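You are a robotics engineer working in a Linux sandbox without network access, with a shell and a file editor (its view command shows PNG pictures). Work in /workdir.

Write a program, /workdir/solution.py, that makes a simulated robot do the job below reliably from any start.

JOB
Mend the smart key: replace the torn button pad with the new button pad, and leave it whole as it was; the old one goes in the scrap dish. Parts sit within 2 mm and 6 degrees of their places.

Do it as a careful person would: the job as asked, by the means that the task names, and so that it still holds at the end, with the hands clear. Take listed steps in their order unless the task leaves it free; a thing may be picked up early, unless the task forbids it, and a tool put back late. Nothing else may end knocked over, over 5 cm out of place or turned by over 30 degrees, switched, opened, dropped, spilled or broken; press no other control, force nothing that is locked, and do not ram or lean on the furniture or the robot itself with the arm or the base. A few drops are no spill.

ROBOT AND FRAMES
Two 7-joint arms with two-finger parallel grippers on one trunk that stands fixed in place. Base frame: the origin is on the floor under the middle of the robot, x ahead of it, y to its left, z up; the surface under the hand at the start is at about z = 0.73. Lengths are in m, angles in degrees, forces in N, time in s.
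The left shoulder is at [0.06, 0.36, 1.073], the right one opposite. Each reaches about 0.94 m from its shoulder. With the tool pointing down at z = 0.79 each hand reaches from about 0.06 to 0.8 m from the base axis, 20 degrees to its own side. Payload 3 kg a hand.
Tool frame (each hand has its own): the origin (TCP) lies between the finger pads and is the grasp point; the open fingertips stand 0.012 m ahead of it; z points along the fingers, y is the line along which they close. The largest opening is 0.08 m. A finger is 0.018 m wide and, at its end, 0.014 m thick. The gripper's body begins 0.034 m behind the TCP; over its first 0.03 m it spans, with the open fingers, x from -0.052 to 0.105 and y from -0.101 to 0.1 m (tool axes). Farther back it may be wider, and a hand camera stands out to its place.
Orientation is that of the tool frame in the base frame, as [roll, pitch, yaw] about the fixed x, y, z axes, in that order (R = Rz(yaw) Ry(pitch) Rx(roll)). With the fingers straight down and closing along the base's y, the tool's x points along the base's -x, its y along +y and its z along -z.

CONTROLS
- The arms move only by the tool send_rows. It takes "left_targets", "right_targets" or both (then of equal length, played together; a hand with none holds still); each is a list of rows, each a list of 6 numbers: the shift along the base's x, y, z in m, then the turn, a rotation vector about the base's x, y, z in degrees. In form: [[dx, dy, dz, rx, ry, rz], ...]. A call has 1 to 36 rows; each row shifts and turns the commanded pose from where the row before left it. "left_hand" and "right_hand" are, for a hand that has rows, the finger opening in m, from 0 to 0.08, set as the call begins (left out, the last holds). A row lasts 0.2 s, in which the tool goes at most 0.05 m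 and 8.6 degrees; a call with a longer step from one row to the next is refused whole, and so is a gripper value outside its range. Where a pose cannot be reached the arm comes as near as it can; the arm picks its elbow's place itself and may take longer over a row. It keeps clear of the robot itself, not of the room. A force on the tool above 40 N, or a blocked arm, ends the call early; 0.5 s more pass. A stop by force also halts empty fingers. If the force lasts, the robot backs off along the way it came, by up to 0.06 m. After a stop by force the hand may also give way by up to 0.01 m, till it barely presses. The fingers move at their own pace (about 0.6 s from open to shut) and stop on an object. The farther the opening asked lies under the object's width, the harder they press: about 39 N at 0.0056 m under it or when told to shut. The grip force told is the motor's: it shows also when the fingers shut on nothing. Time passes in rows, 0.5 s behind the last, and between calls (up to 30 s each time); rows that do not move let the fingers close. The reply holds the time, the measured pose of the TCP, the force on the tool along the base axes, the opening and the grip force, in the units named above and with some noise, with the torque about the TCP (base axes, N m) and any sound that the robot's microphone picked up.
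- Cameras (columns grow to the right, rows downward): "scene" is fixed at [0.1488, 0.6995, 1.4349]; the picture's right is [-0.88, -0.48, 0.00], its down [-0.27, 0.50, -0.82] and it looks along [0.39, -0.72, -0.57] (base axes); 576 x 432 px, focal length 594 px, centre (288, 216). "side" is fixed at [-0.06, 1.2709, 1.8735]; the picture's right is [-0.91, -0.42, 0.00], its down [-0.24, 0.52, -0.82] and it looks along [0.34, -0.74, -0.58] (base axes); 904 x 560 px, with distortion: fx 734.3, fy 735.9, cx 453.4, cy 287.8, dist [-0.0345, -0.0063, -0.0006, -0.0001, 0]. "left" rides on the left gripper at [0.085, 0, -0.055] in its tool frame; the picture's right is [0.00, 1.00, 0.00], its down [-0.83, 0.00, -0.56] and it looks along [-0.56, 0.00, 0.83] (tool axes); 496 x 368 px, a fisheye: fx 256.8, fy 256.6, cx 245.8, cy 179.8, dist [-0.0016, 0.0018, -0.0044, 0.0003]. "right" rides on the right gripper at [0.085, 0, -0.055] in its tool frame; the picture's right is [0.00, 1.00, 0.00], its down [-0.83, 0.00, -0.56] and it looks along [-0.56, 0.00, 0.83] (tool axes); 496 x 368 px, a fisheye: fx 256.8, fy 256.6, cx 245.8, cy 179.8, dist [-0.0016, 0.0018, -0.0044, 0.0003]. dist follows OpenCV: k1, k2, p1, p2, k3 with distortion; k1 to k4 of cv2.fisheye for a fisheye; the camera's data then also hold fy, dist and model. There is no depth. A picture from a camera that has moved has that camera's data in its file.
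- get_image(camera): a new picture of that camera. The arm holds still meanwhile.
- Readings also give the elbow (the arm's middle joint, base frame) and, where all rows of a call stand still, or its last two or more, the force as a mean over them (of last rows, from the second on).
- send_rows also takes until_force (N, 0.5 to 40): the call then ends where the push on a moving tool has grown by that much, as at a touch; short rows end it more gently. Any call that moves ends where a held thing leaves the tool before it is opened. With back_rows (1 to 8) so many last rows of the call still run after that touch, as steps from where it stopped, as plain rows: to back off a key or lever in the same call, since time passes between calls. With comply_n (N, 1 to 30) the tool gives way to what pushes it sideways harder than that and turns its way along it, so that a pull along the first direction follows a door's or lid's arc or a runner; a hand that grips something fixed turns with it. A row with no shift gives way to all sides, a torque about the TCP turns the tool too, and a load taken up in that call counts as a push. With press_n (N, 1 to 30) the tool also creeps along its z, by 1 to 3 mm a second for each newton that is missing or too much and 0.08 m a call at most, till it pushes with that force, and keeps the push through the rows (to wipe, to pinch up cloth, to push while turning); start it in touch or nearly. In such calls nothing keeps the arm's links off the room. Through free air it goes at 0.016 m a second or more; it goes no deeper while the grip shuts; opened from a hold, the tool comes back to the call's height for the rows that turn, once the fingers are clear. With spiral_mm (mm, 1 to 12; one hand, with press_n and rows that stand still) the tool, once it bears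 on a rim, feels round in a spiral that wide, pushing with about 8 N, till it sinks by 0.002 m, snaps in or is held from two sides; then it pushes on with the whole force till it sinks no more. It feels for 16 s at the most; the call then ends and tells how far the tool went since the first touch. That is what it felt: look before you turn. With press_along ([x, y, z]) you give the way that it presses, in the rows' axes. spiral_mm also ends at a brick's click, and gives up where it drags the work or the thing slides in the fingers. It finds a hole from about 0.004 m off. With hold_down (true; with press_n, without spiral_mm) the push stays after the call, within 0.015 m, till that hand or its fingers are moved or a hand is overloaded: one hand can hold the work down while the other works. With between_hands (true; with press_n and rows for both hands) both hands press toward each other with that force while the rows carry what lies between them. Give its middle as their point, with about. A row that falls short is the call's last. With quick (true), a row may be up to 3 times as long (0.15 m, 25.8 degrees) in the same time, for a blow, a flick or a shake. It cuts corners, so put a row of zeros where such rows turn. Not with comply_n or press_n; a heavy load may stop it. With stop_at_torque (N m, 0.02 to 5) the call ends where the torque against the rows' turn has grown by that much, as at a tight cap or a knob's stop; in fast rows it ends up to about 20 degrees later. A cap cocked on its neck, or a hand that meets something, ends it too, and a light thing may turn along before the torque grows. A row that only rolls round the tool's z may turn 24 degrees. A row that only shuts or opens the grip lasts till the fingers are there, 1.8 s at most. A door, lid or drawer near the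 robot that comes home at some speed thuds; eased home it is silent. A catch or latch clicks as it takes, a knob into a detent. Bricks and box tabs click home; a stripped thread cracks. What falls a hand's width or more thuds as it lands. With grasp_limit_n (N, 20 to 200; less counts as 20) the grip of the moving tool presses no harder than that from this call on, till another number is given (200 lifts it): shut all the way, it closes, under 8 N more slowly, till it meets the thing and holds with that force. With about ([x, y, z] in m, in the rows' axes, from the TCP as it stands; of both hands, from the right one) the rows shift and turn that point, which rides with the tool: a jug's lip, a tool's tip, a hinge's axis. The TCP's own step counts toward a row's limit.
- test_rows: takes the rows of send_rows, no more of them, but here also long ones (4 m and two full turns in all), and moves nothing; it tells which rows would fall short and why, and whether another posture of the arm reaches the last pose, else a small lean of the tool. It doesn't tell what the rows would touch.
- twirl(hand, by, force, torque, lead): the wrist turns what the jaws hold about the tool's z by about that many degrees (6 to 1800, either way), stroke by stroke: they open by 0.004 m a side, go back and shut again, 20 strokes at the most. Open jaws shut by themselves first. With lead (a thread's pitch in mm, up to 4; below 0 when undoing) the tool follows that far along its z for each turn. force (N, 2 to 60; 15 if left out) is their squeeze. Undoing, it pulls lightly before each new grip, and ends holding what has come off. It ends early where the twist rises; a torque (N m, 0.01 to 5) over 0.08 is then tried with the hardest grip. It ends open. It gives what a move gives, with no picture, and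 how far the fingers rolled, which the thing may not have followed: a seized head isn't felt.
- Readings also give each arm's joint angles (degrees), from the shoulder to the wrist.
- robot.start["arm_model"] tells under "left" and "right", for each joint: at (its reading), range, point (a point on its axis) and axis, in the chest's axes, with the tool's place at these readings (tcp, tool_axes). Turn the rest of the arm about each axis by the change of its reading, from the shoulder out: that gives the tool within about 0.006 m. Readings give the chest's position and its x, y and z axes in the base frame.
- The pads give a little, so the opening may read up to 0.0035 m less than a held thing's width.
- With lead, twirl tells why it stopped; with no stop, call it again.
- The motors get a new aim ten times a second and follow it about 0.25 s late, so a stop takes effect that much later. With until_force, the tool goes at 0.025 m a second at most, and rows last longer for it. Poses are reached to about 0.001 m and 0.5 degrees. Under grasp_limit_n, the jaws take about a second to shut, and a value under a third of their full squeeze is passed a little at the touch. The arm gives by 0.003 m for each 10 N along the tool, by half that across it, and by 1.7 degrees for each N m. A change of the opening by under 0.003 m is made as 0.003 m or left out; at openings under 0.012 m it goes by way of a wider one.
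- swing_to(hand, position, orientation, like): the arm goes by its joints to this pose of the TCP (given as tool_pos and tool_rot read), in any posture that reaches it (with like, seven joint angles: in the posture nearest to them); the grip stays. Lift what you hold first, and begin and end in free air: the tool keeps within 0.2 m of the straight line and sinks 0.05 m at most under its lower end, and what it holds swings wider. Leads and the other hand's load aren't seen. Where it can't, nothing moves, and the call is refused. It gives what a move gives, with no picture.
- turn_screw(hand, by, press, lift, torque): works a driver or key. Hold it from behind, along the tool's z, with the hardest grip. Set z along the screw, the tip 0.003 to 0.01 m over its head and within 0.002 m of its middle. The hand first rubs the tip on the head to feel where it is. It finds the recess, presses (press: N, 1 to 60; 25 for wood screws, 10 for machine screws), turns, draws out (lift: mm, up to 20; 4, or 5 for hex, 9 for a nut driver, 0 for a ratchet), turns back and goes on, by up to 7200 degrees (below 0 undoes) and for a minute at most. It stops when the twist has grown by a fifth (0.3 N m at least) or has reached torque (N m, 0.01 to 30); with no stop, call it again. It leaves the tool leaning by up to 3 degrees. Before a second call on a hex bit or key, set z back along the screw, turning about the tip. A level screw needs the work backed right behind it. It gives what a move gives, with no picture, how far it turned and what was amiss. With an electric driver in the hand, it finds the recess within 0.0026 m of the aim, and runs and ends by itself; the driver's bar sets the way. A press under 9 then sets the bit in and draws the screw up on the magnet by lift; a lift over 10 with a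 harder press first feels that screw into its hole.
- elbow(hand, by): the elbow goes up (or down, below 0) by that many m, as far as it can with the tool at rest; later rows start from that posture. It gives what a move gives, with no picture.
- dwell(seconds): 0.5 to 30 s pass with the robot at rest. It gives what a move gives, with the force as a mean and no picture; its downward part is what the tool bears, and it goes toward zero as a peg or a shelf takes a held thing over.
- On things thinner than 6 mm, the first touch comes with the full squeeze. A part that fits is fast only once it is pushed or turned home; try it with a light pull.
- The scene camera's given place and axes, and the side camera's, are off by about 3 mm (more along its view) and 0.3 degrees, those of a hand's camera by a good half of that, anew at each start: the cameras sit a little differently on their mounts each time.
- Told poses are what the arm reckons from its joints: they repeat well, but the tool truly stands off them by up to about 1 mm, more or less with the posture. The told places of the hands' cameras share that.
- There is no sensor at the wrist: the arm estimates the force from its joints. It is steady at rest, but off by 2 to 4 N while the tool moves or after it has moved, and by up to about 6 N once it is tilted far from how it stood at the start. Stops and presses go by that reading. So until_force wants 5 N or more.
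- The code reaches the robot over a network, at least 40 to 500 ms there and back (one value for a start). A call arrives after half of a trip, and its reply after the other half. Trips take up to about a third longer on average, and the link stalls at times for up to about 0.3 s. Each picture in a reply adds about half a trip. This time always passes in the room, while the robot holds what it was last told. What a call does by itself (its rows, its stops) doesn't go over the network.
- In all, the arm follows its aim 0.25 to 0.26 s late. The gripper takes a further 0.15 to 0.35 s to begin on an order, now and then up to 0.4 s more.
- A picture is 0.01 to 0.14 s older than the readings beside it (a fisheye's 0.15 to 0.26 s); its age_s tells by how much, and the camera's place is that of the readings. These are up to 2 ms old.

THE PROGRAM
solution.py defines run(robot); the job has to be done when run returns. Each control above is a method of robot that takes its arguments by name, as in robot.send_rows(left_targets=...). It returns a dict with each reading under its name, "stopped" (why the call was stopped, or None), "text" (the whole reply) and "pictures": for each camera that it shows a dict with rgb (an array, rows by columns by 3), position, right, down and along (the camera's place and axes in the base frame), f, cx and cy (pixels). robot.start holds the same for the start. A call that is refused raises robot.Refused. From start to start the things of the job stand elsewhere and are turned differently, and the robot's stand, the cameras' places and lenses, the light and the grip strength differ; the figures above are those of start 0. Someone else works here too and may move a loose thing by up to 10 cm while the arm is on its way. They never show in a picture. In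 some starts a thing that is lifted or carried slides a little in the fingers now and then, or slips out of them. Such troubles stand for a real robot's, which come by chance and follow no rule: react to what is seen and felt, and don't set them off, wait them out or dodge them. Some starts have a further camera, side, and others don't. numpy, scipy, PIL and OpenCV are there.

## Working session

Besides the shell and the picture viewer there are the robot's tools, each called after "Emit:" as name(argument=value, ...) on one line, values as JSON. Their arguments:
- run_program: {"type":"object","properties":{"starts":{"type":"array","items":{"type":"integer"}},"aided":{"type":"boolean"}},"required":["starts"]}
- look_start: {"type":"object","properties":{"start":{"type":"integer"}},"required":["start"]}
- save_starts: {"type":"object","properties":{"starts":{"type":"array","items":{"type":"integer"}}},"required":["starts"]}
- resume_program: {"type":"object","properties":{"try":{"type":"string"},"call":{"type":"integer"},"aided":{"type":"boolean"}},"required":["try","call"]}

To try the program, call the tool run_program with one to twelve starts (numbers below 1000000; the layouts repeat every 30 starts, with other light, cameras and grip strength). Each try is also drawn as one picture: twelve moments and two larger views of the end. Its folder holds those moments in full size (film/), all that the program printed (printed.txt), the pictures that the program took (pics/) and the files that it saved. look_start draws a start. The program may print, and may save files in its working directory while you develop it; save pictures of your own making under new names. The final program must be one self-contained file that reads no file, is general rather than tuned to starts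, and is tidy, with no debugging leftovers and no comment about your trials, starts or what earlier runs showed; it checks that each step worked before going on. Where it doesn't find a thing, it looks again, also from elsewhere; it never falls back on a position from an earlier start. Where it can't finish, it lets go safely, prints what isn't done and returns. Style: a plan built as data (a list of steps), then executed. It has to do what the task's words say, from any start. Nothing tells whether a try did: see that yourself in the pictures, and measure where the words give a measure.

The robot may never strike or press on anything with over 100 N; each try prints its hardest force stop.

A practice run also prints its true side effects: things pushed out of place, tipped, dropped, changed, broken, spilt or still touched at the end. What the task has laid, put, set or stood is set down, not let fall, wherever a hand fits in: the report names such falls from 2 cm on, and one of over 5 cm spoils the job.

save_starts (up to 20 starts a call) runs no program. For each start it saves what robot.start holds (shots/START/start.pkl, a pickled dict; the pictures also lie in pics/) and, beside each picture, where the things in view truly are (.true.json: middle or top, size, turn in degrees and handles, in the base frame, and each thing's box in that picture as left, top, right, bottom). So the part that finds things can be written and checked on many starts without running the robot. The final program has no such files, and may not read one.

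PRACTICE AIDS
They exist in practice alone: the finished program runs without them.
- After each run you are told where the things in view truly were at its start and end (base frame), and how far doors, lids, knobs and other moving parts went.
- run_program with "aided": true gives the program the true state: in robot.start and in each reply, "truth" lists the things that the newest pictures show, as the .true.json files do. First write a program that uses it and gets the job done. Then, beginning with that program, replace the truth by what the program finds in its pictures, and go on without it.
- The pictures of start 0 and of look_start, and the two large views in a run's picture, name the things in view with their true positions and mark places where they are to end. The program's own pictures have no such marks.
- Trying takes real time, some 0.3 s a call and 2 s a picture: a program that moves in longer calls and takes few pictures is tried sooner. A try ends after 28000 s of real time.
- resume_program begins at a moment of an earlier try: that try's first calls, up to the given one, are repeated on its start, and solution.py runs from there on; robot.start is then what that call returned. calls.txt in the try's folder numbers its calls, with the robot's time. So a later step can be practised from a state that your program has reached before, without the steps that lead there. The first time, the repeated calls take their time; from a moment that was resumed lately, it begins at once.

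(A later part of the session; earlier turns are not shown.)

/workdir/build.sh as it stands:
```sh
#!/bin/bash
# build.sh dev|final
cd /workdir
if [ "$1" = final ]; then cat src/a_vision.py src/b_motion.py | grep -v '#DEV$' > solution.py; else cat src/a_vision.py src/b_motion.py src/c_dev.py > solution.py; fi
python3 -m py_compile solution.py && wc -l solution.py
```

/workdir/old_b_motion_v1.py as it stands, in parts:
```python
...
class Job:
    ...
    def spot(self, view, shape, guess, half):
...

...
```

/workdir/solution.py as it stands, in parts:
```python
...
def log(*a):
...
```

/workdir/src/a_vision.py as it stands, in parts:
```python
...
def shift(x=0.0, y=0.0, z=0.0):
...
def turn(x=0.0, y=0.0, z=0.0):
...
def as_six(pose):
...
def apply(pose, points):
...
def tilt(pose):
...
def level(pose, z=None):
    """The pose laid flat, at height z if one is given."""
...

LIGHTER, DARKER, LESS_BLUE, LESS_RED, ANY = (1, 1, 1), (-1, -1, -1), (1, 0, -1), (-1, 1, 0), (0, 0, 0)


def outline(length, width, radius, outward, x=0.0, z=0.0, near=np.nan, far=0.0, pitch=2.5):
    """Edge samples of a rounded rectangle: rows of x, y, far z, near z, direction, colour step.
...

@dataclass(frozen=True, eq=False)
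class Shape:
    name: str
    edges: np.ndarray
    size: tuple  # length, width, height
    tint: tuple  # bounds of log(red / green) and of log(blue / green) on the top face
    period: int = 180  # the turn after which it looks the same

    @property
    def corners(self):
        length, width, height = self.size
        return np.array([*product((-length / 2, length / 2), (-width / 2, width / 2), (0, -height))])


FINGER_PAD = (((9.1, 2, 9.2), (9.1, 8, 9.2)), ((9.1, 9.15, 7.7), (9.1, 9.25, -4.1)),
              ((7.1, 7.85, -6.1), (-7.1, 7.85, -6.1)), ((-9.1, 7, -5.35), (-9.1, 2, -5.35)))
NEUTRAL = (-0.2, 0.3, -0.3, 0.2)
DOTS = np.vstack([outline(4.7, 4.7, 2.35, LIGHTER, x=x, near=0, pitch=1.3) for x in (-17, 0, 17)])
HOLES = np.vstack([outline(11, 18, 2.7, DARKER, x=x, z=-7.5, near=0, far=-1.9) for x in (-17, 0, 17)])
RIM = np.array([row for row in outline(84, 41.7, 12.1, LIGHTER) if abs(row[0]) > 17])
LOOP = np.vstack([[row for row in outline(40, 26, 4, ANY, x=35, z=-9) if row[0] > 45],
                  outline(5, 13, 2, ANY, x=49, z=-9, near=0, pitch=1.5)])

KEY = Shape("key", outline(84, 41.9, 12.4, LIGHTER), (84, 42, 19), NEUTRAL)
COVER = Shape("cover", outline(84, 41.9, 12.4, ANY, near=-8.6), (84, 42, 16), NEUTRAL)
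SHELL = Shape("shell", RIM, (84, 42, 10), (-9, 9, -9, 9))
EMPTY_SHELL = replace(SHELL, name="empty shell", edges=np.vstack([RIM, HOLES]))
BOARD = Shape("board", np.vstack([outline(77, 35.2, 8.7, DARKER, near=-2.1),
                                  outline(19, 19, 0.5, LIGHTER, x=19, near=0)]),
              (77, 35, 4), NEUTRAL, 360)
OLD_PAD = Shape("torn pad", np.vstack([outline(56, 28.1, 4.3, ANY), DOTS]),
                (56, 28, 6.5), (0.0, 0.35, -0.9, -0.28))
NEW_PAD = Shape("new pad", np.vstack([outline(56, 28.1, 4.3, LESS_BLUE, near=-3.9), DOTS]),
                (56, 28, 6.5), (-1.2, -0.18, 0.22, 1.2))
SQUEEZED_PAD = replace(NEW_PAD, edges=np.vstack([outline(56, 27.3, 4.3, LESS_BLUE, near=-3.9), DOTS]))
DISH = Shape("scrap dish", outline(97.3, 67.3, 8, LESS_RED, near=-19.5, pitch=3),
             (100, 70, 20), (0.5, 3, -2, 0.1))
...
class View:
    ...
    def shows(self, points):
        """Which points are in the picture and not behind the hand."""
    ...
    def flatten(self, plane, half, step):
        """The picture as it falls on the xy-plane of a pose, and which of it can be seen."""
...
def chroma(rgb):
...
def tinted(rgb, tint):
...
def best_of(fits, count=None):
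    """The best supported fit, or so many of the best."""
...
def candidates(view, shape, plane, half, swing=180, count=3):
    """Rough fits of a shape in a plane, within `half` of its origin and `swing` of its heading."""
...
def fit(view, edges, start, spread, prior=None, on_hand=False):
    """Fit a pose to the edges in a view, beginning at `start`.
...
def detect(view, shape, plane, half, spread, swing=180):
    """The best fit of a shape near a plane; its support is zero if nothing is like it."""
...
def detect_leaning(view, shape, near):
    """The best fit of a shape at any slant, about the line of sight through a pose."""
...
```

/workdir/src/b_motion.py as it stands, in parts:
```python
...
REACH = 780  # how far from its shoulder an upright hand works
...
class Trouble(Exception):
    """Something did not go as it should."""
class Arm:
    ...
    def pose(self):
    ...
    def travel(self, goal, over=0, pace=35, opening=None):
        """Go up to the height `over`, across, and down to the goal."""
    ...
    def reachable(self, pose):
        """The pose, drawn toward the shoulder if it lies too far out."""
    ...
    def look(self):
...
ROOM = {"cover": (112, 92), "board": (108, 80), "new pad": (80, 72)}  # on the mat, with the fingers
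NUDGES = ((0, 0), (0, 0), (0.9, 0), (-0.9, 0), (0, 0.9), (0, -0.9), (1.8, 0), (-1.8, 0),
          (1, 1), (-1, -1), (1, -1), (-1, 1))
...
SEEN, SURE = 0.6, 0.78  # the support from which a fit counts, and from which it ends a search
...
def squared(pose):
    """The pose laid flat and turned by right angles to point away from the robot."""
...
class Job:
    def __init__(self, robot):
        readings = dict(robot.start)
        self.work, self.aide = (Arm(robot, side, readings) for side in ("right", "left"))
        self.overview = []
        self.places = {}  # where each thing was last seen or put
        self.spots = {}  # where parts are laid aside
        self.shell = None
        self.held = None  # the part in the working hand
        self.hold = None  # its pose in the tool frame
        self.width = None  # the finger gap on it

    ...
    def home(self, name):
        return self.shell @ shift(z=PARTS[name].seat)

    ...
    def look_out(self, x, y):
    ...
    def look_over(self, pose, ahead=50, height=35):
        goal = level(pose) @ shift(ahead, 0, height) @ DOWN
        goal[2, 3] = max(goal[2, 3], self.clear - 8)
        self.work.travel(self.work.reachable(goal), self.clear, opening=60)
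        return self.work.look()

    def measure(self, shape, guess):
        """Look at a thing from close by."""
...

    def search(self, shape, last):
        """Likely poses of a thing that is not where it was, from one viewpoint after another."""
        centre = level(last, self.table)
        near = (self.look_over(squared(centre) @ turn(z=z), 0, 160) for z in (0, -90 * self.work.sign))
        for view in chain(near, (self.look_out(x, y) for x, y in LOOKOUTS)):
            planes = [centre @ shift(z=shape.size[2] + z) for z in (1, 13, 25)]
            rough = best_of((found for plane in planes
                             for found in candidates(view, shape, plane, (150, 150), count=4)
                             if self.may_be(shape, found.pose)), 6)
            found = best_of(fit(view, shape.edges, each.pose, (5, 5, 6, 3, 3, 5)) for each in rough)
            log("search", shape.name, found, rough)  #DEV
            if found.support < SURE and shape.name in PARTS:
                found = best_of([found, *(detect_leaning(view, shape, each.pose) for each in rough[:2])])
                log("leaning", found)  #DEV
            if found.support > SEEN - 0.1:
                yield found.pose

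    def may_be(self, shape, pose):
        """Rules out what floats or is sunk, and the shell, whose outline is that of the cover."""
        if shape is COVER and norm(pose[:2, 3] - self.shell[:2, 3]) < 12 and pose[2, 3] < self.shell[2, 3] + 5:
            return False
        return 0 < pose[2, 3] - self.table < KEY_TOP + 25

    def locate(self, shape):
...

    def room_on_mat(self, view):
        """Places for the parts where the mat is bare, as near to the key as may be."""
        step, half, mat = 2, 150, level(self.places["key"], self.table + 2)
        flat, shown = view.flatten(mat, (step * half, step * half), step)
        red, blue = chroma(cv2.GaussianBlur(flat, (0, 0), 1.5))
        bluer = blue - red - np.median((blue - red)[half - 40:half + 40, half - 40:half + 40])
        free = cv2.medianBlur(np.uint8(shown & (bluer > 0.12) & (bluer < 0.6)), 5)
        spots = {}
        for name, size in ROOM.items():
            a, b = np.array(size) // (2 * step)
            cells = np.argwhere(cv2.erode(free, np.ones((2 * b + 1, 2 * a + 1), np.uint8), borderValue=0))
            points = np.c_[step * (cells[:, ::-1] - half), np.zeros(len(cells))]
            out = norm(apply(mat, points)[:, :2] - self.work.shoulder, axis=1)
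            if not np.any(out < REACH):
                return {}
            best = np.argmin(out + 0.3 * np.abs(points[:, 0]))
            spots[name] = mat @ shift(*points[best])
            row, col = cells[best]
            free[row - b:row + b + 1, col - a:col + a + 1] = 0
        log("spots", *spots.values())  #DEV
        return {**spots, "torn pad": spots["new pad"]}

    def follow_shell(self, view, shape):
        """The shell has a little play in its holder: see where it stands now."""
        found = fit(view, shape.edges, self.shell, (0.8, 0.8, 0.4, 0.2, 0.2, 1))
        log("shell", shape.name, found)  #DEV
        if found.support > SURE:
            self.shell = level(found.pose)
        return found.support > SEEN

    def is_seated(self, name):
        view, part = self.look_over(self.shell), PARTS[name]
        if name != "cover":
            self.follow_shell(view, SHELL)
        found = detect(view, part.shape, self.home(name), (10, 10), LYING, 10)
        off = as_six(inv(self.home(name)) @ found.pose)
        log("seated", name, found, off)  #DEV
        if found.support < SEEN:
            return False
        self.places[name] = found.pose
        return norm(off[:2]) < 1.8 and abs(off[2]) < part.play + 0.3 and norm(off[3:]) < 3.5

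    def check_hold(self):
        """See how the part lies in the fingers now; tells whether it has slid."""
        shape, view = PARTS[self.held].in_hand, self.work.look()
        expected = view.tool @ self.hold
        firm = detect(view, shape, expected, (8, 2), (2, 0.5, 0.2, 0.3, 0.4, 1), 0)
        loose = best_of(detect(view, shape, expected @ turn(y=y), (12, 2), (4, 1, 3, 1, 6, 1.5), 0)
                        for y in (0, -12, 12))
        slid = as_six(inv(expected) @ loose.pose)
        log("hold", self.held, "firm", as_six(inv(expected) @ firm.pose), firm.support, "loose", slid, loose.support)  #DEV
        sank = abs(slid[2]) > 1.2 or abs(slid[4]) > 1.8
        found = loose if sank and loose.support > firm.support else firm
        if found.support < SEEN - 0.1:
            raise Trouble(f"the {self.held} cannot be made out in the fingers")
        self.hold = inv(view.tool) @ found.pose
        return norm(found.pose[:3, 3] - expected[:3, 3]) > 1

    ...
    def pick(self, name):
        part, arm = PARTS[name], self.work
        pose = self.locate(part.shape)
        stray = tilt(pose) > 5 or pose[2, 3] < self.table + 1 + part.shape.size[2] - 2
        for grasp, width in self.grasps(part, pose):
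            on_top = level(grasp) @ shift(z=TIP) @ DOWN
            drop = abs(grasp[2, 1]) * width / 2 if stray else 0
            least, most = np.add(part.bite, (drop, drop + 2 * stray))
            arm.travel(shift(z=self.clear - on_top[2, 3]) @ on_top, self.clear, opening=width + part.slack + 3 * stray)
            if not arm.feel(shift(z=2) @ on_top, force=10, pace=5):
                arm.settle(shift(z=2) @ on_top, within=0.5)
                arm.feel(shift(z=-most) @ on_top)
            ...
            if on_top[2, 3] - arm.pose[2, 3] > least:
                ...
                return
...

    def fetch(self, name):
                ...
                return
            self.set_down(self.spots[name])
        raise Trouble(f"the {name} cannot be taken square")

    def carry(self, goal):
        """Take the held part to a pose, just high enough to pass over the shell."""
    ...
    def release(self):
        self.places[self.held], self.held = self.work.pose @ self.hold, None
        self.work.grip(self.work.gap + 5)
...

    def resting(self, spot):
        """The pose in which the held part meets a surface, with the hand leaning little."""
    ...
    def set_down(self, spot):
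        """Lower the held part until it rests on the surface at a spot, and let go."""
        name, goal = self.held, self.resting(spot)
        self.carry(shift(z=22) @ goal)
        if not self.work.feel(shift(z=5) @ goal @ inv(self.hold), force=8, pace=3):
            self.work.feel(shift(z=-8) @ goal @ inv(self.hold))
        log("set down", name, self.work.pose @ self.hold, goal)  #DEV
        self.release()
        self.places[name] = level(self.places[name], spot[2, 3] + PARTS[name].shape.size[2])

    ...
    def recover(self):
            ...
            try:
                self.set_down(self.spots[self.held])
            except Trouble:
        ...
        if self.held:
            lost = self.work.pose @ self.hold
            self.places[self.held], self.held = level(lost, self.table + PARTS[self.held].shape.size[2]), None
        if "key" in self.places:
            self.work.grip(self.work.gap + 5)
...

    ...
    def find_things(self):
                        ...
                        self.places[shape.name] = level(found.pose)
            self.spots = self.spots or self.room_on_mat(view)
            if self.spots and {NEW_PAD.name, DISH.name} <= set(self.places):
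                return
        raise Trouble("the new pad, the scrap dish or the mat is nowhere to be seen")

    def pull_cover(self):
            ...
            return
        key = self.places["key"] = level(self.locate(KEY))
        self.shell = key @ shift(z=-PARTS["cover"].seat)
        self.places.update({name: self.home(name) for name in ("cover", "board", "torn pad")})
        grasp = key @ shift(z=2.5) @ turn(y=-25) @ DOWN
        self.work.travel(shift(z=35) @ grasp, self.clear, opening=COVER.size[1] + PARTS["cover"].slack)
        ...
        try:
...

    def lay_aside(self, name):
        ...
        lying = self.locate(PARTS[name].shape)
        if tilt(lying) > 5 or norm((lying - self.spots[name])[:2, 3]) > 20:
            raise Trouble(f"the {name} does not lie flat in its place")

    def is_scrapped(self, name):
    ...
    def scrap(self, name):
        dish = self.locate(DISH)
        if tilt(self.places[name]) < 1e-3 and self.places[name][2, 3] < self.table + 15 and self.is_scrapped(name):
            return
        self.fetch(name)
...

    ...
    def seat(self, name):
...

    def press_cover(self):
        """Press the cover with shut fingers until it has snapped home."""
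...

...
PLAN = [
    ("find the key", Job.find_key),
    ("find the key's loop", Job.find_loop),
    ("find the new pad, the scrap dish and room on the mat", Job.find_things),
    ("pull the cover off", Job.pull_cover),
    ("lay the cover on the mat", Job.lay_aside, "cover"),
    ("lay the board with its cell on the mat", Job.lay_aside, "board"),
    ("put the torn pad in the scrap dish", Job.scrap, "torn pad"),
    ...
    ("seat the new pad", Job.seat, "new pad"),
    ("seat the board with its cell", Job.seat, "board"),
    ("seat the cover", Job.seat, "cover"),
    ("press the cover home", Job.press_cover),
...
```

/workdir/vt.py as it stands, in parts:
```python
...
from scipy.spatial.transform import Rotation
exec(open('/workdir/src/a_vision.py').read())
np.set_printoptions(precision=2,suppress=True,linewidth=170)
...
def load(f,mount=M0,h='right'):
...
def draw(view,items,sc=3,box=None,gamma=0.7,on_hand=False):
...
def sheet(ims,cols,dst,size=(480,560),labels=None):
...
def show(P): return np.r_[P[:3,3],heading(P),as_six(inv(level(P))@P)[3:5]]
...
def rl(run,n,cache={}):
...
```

View /workdir/v/a.png

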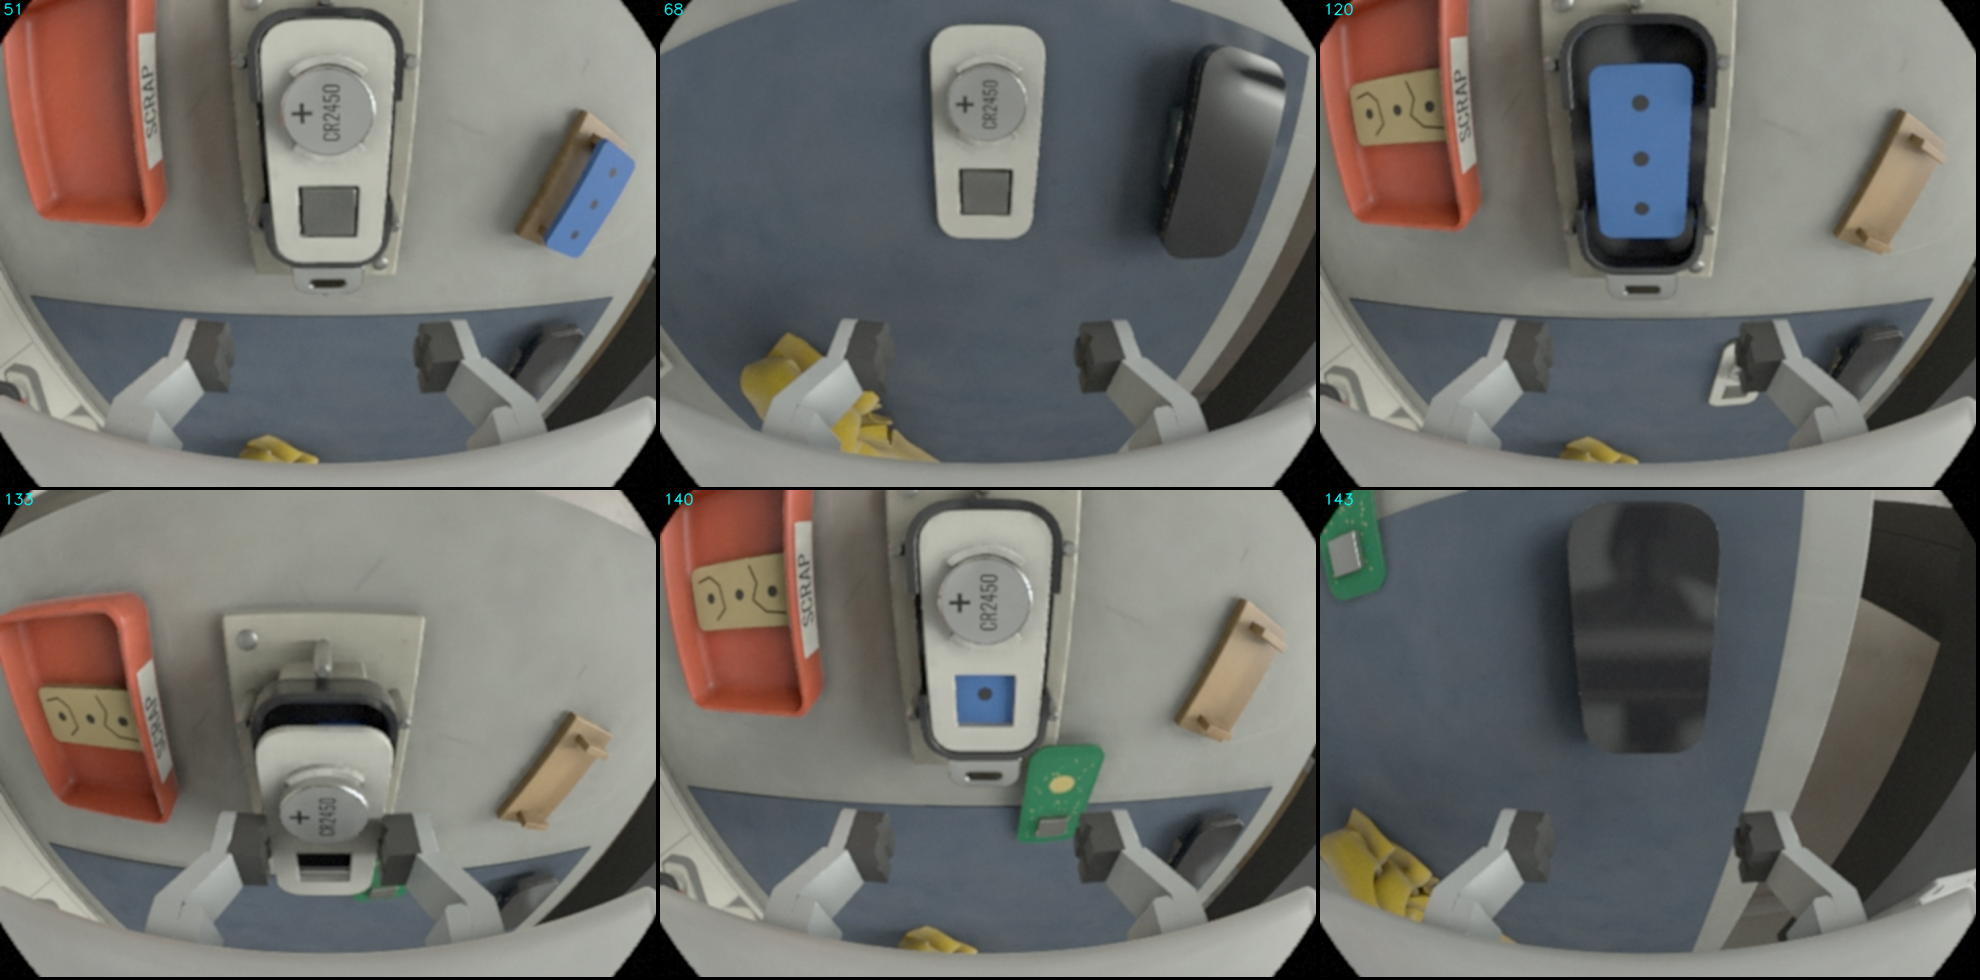

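```bash
cd /workdir && python3 - <<'E'
import json,glob,numpy as np
for s in range(30):
    T={}
    for f in glob.glob('shots/%d/pics/*.true.json'%s):
        for t in json.load(open(f))['things']:
            if 'centre' in t: T[t['name']]=t
    k=T['smart key cover']; K=np.array(k['centre'][:2])*1000
    r=lambda n: ((np.array(T[n]['centre'][:2])*1000-K).round().astype(int).tolist(),T[n].get('yaw')) if n in T else None
    print(s,K,k['yaw'],'pad',r('new button pad'),'dish',r('scrap dish'),'cloth',r('polishing cloth'),'reach',round(np.hypot(K[0]-140-60,K[1]+156+360)),round(np.hypot(K[0]+30-60,K[1]+156+360)))
E
grep -h "^spots" runs/02*/log.txt runs/019*/log.txt
```

```text
0 [465. -10.] -90.0 pad ([-134, -4], -62.0) dish ([142, -6], -87.0) cloth ([42, 363], None) reach 571 667
1 [465. -10.] -90.0 pad ([-85, 16], -115.0) dish ([87, -23], -82.0) cloth ([42, 363], None) reach 571 667
2 [615. -10.] -90.0 pad ([-119, -23], -103.0) dish ([105, -24], -105.0) cloth ([42, 363], None) reach 654 773
3 [465.  90.] -90.0 pad ([-139, -40], -119.0) dish ([127, 36], 142.0) cloth ([42, 363], None) reach 661 746
4 [465. -10.] -90.0 pad ([-139, -30], -112.0) dish ([112, -14], 45.0) cloth ([42, 363], None) reach 571 667
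5 [465.  40.] -90.0 pad ([-63, -37], -86.0) dish ([122, -2], -175.0) cloth ([42, 363], None) reach 616 706
6 [565. -60.] -90.0 pad ([-137, 7], -81.0) dish ([95, -9], -118.0) cloth ([42, 363], None) reach 584 703
7 [615.  40.] -90.0 pad ([-99, -27], -80.0) dish ([125, -18], -76.0) cloth ([42, 363], None) reach 694 807
8 [515.  90.] -90.0 pad ([-134, -14], -52.0) dish ([94, 4], -72.0) cloth ([42, 363], None) reach 683 776
9 [ 515. -110.] -90.0 pad ([-119, 19], -107.0) dish ([99, -20], -95.0) cloth ([42, 363], None) reach 514 633
10 [465. -60.] -90.0 pad ([-135, -44], -55.0) dish ([89, -25], -81.0) cloth ([42, 363], None) reach 527 630
11 [565. -10.] -90.0 pad ([-100, -22], -115.0) dish ([145, 8], -71.0) cloth ([42, 363], None) reach 624 736
12 [515. -60.] -90.0 pad ([-63, 41], -78.0) dish ([127, -7], -62.0) cloth ([42, 363], None) reach 554 666
13 [615. -60.] -90.0 pad ([-75, -36], -54.0) dish ([98, 2], -73.0) cloth ([42, 363], None) reach 617 742
14 [465. -60.] -90.0 pad ([-103, -19], -89.0) dish ([110, -26], -87.0) cloth ([42, 363], None) reach 527 630
15 [565. -60.] -90.0 pad ([-151, -36], -112.0) dish ([111, -65], 71.0) cloth ([42, 363], None) reach 584 703
16 [565.  40.] -90.0 pad ([-112, 26], -110.0) dish ([160, 10], -78.0) cloth ([42, 363], None) reach 665 772
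17 [465. -10.] -90.0 pad ([-152, 1], -57.0) dish ([135, 27], 144.0) cloth ([42, 363], None) reach 571 667
18 [565. -60.] -90.0 pad ([-95, 29], -77.0) dish ([142, -9], -127.0) cloth ([42, 363], None) reach 584 703
19 [615. -10.] -90.0 pad ([-112, 21], -102.0) dish ([99, -24], 148.0) cloth ([42, 363], None) reach 654 773
20 [515.  40.] -90.0 pad ([-144, 10], -58.0) dish ([88, 15], -94.0) cloth ([42, 363], None) reach 639 738
21 [515. -10.] -90.0 pad ([-113, 46], -88.0) dish ([87, 24], 107.0) cloth ([42, 363], None) reach 596 701
22 [465. -60.] -90.0 pad ([-142, -42], -114.0) dish ([132, -21], -109.0) cloth ([42, 363], None) reach 527 630
23 [515. -10.] -90.0 pad ([-82, 0], -61.0) dish ([139, 7], -105.0) cloth ([42, 363], None) reach 596 701
24 [ 565. -110.] -90.0 pad ([-62, -36], -88.0) dish ([95, 0], -115.0) cloth ([42, 363], None) reach 546 672
25 [515.  40.] -90.0 pad ([-95, -51], -87.0) dish ([125, -9], -85.0) cloth ([42, 363], None) reach 639 738
26 [565. -10.] -90.0 pad ([-68, 3], -78.0) dish ([87, 9], -71.0) cloth ([42, 363], None) reach 624 736
27 [465.  40.] -90.0 pad ([-56, -12], -92.0) dish ([119, 17], -148.0) cloth ([42, 363], None) reach 616 706
28 [565.  40.] -90.0 pad ([-114, -24], -78.0) dish ([102, -21], -82.0) cloth ([42, 363], None) reach 665 772
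29 [515.  40.] -90.0 pad ([-159, 17], -83.0) dish ([78, -19], -92.0) cloth ([42, 363], None) reach 639 738
spots [311.6, 197.1, 731.5, 89.8, 0.0, 0.0] [399.6, 194.9, 731.5, 89.8, 0.0, 0.0] [477.5, 180.6, 731.5, 89.8, 0.0, 0.0]
spots [458.7, 198.3, 730.6, 90.0, 0.0, 0.0] [546.7, 194.2, 730.6, 90.0, 0.0, 0.0] [624.7, 180.2, 730.6, 90.0, 0.0, 0.0]
spots [361.1, 47.7, 730.8, 89.7, 0.0, 0.0] [449.0, 45.3, 730.8, 89.7, 0.0, 0.0] [527.0, 31.0, 730.8, 89.7, 0.0, 0.0]
```

```bash
cd /workdir && cat > /tmp/a.py <<'E'
exec(open('/workdir/vt.py').read())
ims=[]
for n in (5,7):
    v=rl('020_start9',n)
    f,s=v.flatten(shift(514,-109,732)@turn(z=90),(400,400),1.25)
    ims.append((f*(0.4+0.6*s[...,None])).astype('uint8').transpose(1,0,2)[:, ::-1].copy())
sheet(ims,2,'v/a.png',size=(650,650))
E
python3 /tmp/a.py
```

```text
(no output)
```

View /workdir/v/a.png

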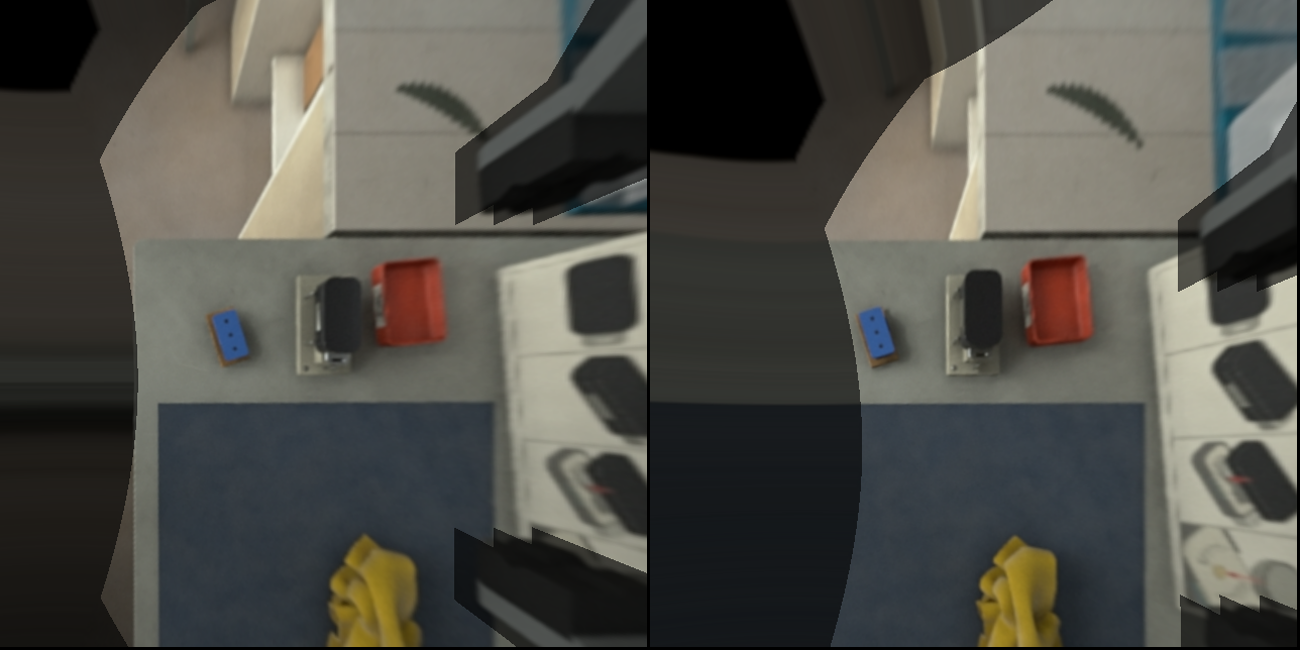

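```bash
cd /workdir && cp src/a_vision.py old_a_vision_v2.py && cp src/b_motion.py old_b_motion_v2.py && python3 - <<'E'
p='src/a_vision.py'; s=open(p).read()
s=s.replace('''LIGHTER, DARKER, LESS_BLUE, LESS_RED, ANY = (1, 1, 1), (-1, -1, -1), (1, 0, -1), (-1, 1, 0), (0, 0, 0)
''','''LIGHTER, DARKER, ANY = (1, 1, 1), (-1, -1, -1), (0, 0, 0)  # steps of colour across an edge
LESS_RED, LESS_GREEN, LESS_BLUE, GREENER = (-1, 1, 0), (1, -2, 1), (1, 0, -1), (-1, 2, -1)
''')
s=s.replace('''BOARD = Shape("board", np.vstack([outline(77, 35.2, 8.7, DARKER, near=-2.1),
                                  outline(19, 19, 0.5, LIGHTER, x=19, near=0)]),
              (77, 35, 4), NEUTRAL, 360)
''','''CELL = Shape("cell", outline(24, 24, 12, ANY, near=0, pitch=1.5), (24, 24, 5), NEUTRAL, 1)
CARRIER = Shape("carrier", np.vstack([outline(77, 35.2, 8.7, DARKER, near=-2.1), WINDOW]),
                (77, 35, 2.1), NEUTRAL, 360)
STACK = replace(CARRIER, size=(77, 35, 4))  # the carrier with the board under it
BOARD = Shape("board", np.vstack([outline(77, 35, 8.7, LESS_GREEN, near=-1.7), CONTACT, CHIP]),
              (77, 35, 1.7), (-2, -0.4, -1, -0.15), 360)
''')
s=s.replace('''RIM = np''','''WINDOW = outline(19, 19, 0.5, LIGHTER, x=19, near=0)
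CONTACT = outline(13, 13, 6.5, GREENER, x=-14, near=0, pitch=1.5)
CHIP = outline(17, 17, 0.5, GREENER, x=19, near=0, far=2, pitch=1.5)
RIM = np''')
open(p,'w').write(s)
E
cat > /tmp/a.py <<'E'
exec(open('/workdir/vt.py').read())
ims=[]
v=rl('020_start9',140)
t=time.time(); f=detect(v,BOARD,shift(480,-20,738),(40,40),(5,5,6,5,5,5)); print(show(f.pose),f.support,time.time()-t)
ims.append(draw(v,[(BOARD.edges,f.pose)],sc=6))
for run,n,P in (('020_start9',140,shift(513.5,-108.5,760.9)@turn(z=89.7)),('020_start9',51,shift(513.6,-110,762.3)@turn(z=90)),('020_start9',68,shift(449.8,45.7,735.6)@turn(z=89)),('020_start9',133,shift(514,-108,773.5)@turn(z=90))):
    v=rl(run,n); c=fit(v,CARRIER.edges,P,(5,5,3,2,2,5))
    f=detect(v,CELL,c.pose@shift(-14,0,5),(10,10),(5,5,3,2,2,5)); print(n,c.support,as_six(inv(c.pose)@f.pose),f.support)
    ims.append(draw(v,[(CELL.edges,f.pose)],sc=8))
sheet(ims,5,'v/a.png',size=(390,450))
E
python3 /tmp/a.py
```

```text
[477.04 -16.62 736.35  88.42  -3.38   4.27] 0.79645544 0.8043339252471924
140 0.9504012 [-15.24  -0.11   8.22  -0.11  -1.3    0.5 ] 0.7090137
51 0.9599217 [-15.18  -0.12   8.17  -0.03  -1.29   0.49] 0.67141396
68 0.98405814 [-13.89   0.42   4.8   -0.35  -0.05  -0.51] 0.7072751
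133 0.8316688 [-15.5    0.05   6.13   0.29   0.52  -0.  ] 0.7794477
```

View /workdir/v/a.png

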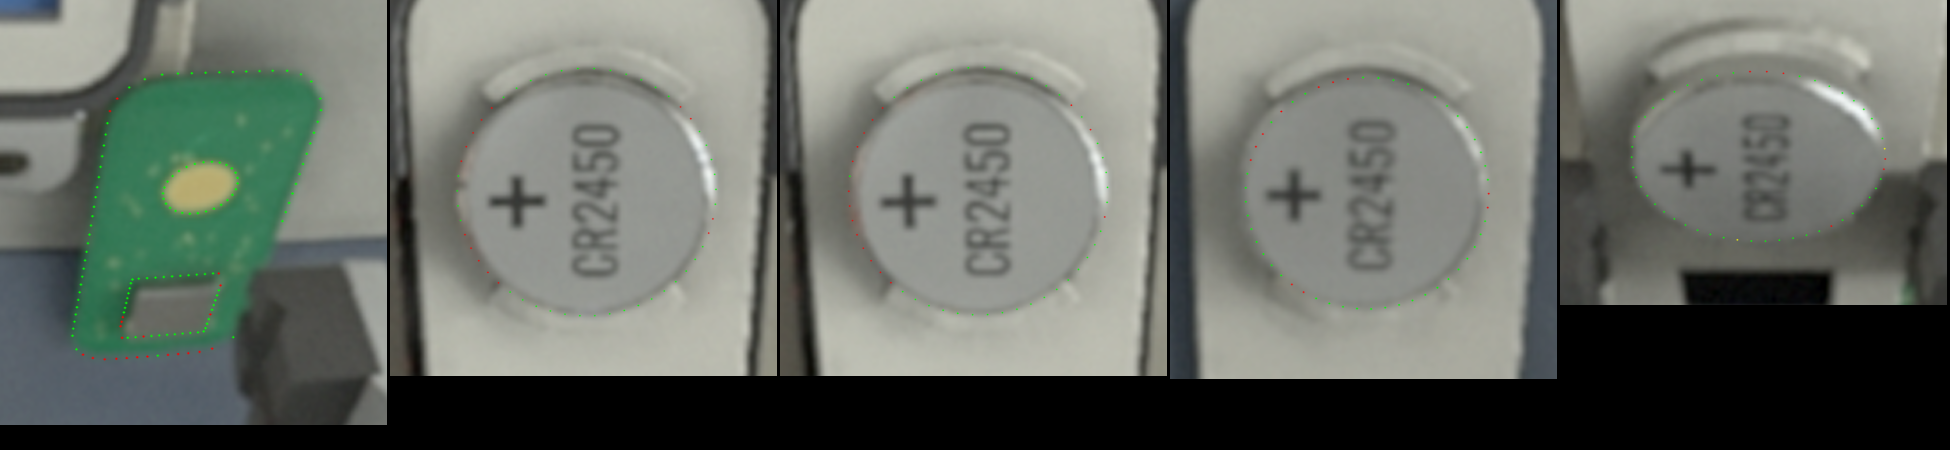

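```bash
cd /workdir && python3 - <<'E'
p='src/b_motion.py'; s=open(p).read()
def rep(a,b,n=1):
    global s
    assert s.count(a)>=1,a
    assert n==0 or s.count(a)==n,(a,s.count(a))
    s=s.replace(a,b)
def between(a,b,new):
    global s
    i=s.index(a); j=s.index(b,i); s=s[:i]+new+s[j:]

between('@dataclass(frozen=True, eq=False)\nclass Part','NUDGES =','''@dataclass(frozen=True, eq=False)
class Part:
    shape: Shape
    in_hand: Shape
    seat: tuple  # its top from the middle of the shell's rim when it is home
    entry: float  # how far over home it stands when it has missed its seat
    play: float  # how far over home it may stand when it has found it
    bite: tuple  # how far below its top the fingertips go: at least, and where there is room
    slack: float  # how much wider than the part the fingers open
    squeeze: float = 200


PARTS = {
    "cover": Part(COVER, COVER, (0, 0, 8.8), 7.0, 2.5, (6, 13), 10),
    "stack": Part(STACK, STACK, (0, 0, 0.5), 3.5, 1.2, (3.1, 6.5), 5),
    "cell": Part(CELL, CELL, (-14, 0, 5.5), 2.5, 1.2, (2, 4.5), 8),
    "carrier": Part(CARRIER, CARRIER, (0, 0, 0.5), 2.0, 1.0, (0.9, 2), 5),
    "board": Part(BOARD, BOARD, (0, 0, -1.6), 3.3, 1.2, (0.7, 3), 5),
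    "torn pad": Part(OLD_PAD, SQUEEZED_OLD_PAD, (0, 0, -3.3), 2.6, 1.2, (2, 3.5), 7, 20),
    "new pad": Part(NEW_PAD, SQUEEZED_NEW_PAD, (0, 0, -3.3), 2.6, 1.2, (2, 3.5), 7, 20),
}
TABLE = 730
KEY_TOP = 41  # over the table
LOOKOUTS = ((400, -40), (490, 40), (400, 150), (400, -200), (560, -100), (300, 0))
''')
rep('''        self.spots = {}  # where parts are laid aside
        self.shell = None
''','''        self.view = None  # the last close look
        self.shell = None
        self.spot = None  # where the part that is being handled can be laid down
''')
rep('return self.shell @ shift(z=PARTS[name].seat)','return self.shell @ shift(*PARTS[name].seat)')
rep('''        self.work.travel(self.work.reachable(goal), self.clear, opening=60)
        return self.work.look()
''','''        self.work.travel(self.work.reachable(goal), self.clear, opening=60)
        self.view = self.work.look()
        return self.view
''')
between('    def search(self','    def may_be','''    def search(self, shape, last):
        """Likely poses of a thing that is not where it was, from one viewpoint after another."""
        around = [squared(level(pose, self.table)) for pose in (last, self.places["key"])]
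        near = ((self.look_over(centre @ turn(z=z), 0, 160), centre, 150)
                for z in (0, -90 * self.work.sign) for centre in around)
        far = ((self.look_out(x, y), around[1], 300) for x, y in LOOKOUTS)
        for view, centre, half in chain(near, far):
            planes = [centre @ shift(z=shape.size[2] + z) for z in (1, 13, 25)]
            rough = best_of((found for plane in planes
                             for found in candidates(view, shape, plane, (half, half), count=4)
                             if self.may_be(shape, found.pose)), 6)
            found = best_of(fit(view, shape.edges, each.pose, (5, 5, 6, 3, 3, 5)) for each in rough)
            log("search", shape.name, found, rough)  #DEV
            if found.support < SURE and shape.name in PARTS:
                found = best_of([found, *(detect_leaning(view, shape, each.pose) for each in rough[:2])])
                log("leaning", found)  #DEV
            if found.support > SEEN - 0.1:
                yield found.pose

''')
between('    def room_on_mat','    def follow_shell','''    def find_room(self, name):
        """Choose a bare place on the mat for a part and the fingers beside it."""
        step, half, mat = 2, 150, level(self.places["key"], self.table + 2)
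        cells = (np.add(PARTS[name].shape.size[:2], (24, 48)) // (2 * step) * 2 + 1).astype(int)
        for x, y in LOOKOUTS:
            flat, shown = self.look_out(x, y).flatten(mat, (step * half, step * half), step)
            red, blue = (shade - np.median(shade[half - 40:half + 40, half - 40:half + 40])
                         for shade in chroma(cv2.GaussianBlur(flat, (0, 0), 1.5)))
            bare = cv2.medianBlur(np.uint8(shown & (blue > 0) & (blue - red > 0.12) & (blue - red < 0.6)), 5)
            rows, columns = np.nonzero(cv2.erode(bare, np.ones(cells[::-1], np.uint8), borderValue=0))
            points = step * np.c_[columns - half, rows - half, 0 * rows]
            out = norm(apply(mat, points)[:, :2] - self.work.shoulder, axis=1)
            if np.any(out < REACH):
                self.spot = mat @ shift(*points[np.argmin(out + 0.3 * np.abs(points[:, 0]))])
                log("spot", self.spot)  #DEV
                return
        raise Trouble(f"there is no room on the mat for the {name}")

''')
rep('''        self.places[name] = found.pose
        return norm(off[:2]) < 1.8 and abs(off[2]) < part.play + 0.3 and norm(off[3:]) < 3.5
''','''        self.places[part.shape.name] = found.pose
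        return norm(off[:2]) < 1.8 and abs(off[2]) < part.play + 0.3 and norm(off[3:]) < 3.5

    def is_stacked(self):
        """Whether the board lies square under the carrier: its chip fills the window, and no green shows."""
        carrier = self.locate(CARRIER)
        window, _ = self.view.flatten(carrier @ shift(19), (7, 7), 0.5)
        around, _ = self.view.flatten(carrier, (50, 28), 1)
        log("stacked", tinted(window, NEUTRAL).mean(), tinted(around, BOARD.tint).sum())  #DEV
        return tinted(window, NEUTRAL).mean() > 0.8 and tinted(around, BOARD.tint).sum() < 25
''')
rep('''        loose = best_of(detect(view, shape, expected @ turn(y=y), (12, 2), (4, 1, 3, 1, 6, 1.5), 0)
                        for y in (0, -12, 12))
''','''        loose = best_of(detect(view, shape, expected @ shift(z=z) @ turn(y=y), (12, 2), (4, 1, 3, 1, 6, 1.5), 0)
                        for y, z in product((0, -12, 12), (0, -3, -6)) if -z < PARTS[self.held].bite[1])
''')
rep('''        pose = self.locate(part.shape)
        stray = tilt(pose) > 5 or pose[2, 3] < self.table + 1 + part.shape.size[2] - 2
''','''        self.find_room(name)
        pose = self.locate(part.shape)
        stray = tilt(pose) > 5
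''')
rep('self.set_down(self.spots[name])','self.set_down(self.spot)',0)
rep('self.set_down(self.spots[self.held])','self.set_down(self.spot)')
rep('self.places[self.held], self.held = self.work.pose @ self.hold, None','self.places[PARTS[self.held].shape.name], self.held = self.work.pose @ self.hold, None')
rep('''        name, goal = self.held, self.resting(spot)
''','''        shape, goal = PARTS[self.held].shape, self.resting(spot)
''')
rep('log("set down", name,','log("set down", self.held,')
rep('self.places[name] = level(self.places[name], spot[2, 3] + PARTS[name].shape.size[2])','self.places[shape.name] = level(self.places[shape.name], spot[2, 3] + shape.size[2])')
rep('''            lost = self.work.pose @ self.hold
            self.places[self.held], self.held = level(lost, self.table + PARTS[self.held].shape.size[2]), None
''','''            shape, self.held = PARTS[self.held].shape, None
            self.places[shape.name] = level(self.work.pose @ self.hold, self.table + shape.size[2])
''')
rep('''            self.spots = self.spots or self.room_on_mat(view)
            if self.spots and {NEW_PAD.name, DISH.name} <= set(self.places):
                return
        raise Trouble("the new pad, the scrap dish or the mat is nowhere to be seen")
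''','''            if {NEW_PAD.name, DISH.name} <= set(self.places):
                return
        raise Trouble("the new pad or the scrap dish is nowhere to be seen")
''')
rep('''        key = self.places["key"] = level(self.locate(KEY))
        self.shell = key @ shift(z=-PARTS["cover"].seat)
        self.places.update({name: self.home(name) for name in ("cover", "board", "torn pad")})
''','''        self.find_room("cover")
        key = self.places["key"] = level(self.locate(KEY))
        self.shell = key @ inv(shift(*PARTS["cover"].seat))
        self.places.update({name: self.home(name) for name in ("cover", "cell", "carrier", "board", "torn pad")})
''')
rep('norm((lying - self.spots[name])[:2, 3]) > 20','norm((lying - self.spot)[:2, 3]) > 20')
rep('''        if tilt(self.places[name]) < 1e-3 and self.places[name][2, 3] < self.table + 15 and self.is_scrapped(name):
''','''        if self.is_scrapped(name):
''')
rep('''    def press_cover(self):''','''    def seat_board(self):
        """Seat the board: with the carrier on it while the two are together, else by itself."""
        if not self.is_stacked():
            self.lay_aside("carrier")
            self.seat("board")
        elif not self.is_seated("stack"):
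            self.seat("stack")
            if not self.is_stacked():
                raise Trouble("the board is no longer under the carrier")

    def complete(self, name):
        """Seat a part unless it has come along with the one below it."""
        if not self.is_seated(name):
            self.seat(name)

    def press_cover(self):''')
rep('"find the new pad, the scrap dish and room on the mat"','"find the new pad and the scrap dish"')
rep('("lay the board with its cell on the mat", Job.lay_aside, "board")','("lay the stack of board, carrier and cell on the mat", Job.lay_aside, "stack")')
rep('''    ("seat the board with its cell", Job.seat, "board"),
''','''    ("seat the board", Job.seat_board),
    ("seat the carrier", Job.complete, "carrier"),
    ("seat the cell", Job.complete, "cell"),
''')
open(p,'w').write(s)
p='src/a_vision.py'; s=open(p).read()
rep('''SQUEEZED_PAD = replace(NEW_PAD, edges=np.vstack([outline(56, 27.3, 4.3, LESS_BLUE, near=-3.9), DOTS]))
''','''SQUEEZED_OLD_PAD = replace(OLD_PAD, edges=np.vstack([outline(56, 27.3, 4.3, ANY, near=-3.9), DOTS]))
SQUEEZED_NEW_PAD = replace(NEW_PAD, edges=np.vstack([outline(56, 27.3, 4.3, LESS_BLUE, near=-3.9), DOTS]))
''')
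open(p,'w').write(s)
E
cat > src/x_apart.py <<'E'


def known(self, name, pose):
    orig = self.locate
    self.locate = lambda shape: pose
    try: self.pick(name)
    finally: self.locate = orig
def looks(self, pose):
    for ahead, h in ((50, 35), (30, 35), (0, 160)): self.look_over(pose, ahead, h)
def apart(self):
    c = self.locate(CARRIER)
    known(self, "cell", c @ shift(-14, 0, 5))
    self.carry(shift(z=12) @ self.resting(self.spot)); self.work.look()
    self.set_down(self.spot); looks(self, self.places["cell"])
    looks(self, c)
    p = self.places["cell"]
    known(self, "cell", p)
    self.spot = level(self.shell @ shift(70, 70, 0), self.table)
    self.set_down(self.spot); looks(self, self.places["cell"])
    self.pick("carrier")
    self.set_down(self.spot); looks(self, self.places["carrier"])
    looks(self, self.home("board"))
    self.pick("board")
    self.carry(shift(z=12) @ self.resting(self.spot)); self.work.look()
    self.set_down(self.spot); looks(self, self.places["board"])
PLAN[5:] = [("apart", apart)]
TRIES = 1
E
./build.sh dev && cat src/x_apart.py >> solution.py
```

```text
1057 solution.py
```

Emit:
run_program(starts=[0], aided=true)

```text
start 0: the program ran to its end; ended at 84 s after 53 calls; force stops 0; side effects: none; picture: runs/021_start0/film.png
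truly, at the start (base frame, m): new button pad middle [0.331, -0.014, 0.747], turned -62.0 degrees; smart key cover middle [0.465, -0.01, 0.763], turned -90.0 degrees; scrap top [0.607, -0.016, 0.734], turned -87.0 degrees; smart key leaflet middle [0.806, 0.136, 0.863], turned -91.0 degrees; smart key shell middle [0.465, -0.003, 0.757], turned -90.0 degrees; polishing cloth middle [0.507, 0.353, 0.755], its own corners [[0.464, 0.328, 0.748], [0.518, 0.255, 0.733], [0.56, 0.352, 0.733], [0.444, 0.466, 0.733]], 22% lying open; scrap dish middle [0.607, -0.016, 0.74], turned -87.0 degrees; open plastic bag middle [0.8, -0.195, 0.789]; pad rest middle [0.331, -0.014, 0.738], turned -62.0 degrees; small plastic bag middle [0.808, -0.302, 0.744]
truly, at the end (base frame, m): new button pad middle [0.331, -0.014, 0.747], turned -62.0 degrees; smart key cover middle [0.465, -0.011, 0.764], turned -90.0 degrees; scrap top [0.607, -0.016, 0.734], turned -87.0 degrees; smart key shell middle [0.465, -0.004, 0.757], turned -90.0 degrees; pad rest middle [0.331, -0.014, 0.738], turned -62.0 degrees; scrap dish middle [0.607, -0.016, 0.74], turned -87.0 degrees; care kit case middle [0.45, 0.645, 0.744], turned -90.0 degrees; polishing cloth middle [0.507, 0.353, 0.755], its own corners [[0.464, 0.328, 0.748], [0.518, 0.255, 0.733], [0.56, 0.352, 0.733], [0.444, 0.466, 0.733]], 22% lying open; smart key leaflet middle [0.806, 0.136, 0.863], turned -91.0 degrees; open plastic bag middle [0.8, -0.195, 0.789]
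pull the cover off: the cover does not come off
Not done: pull the cover off; lay the cover on the mat; apart
```

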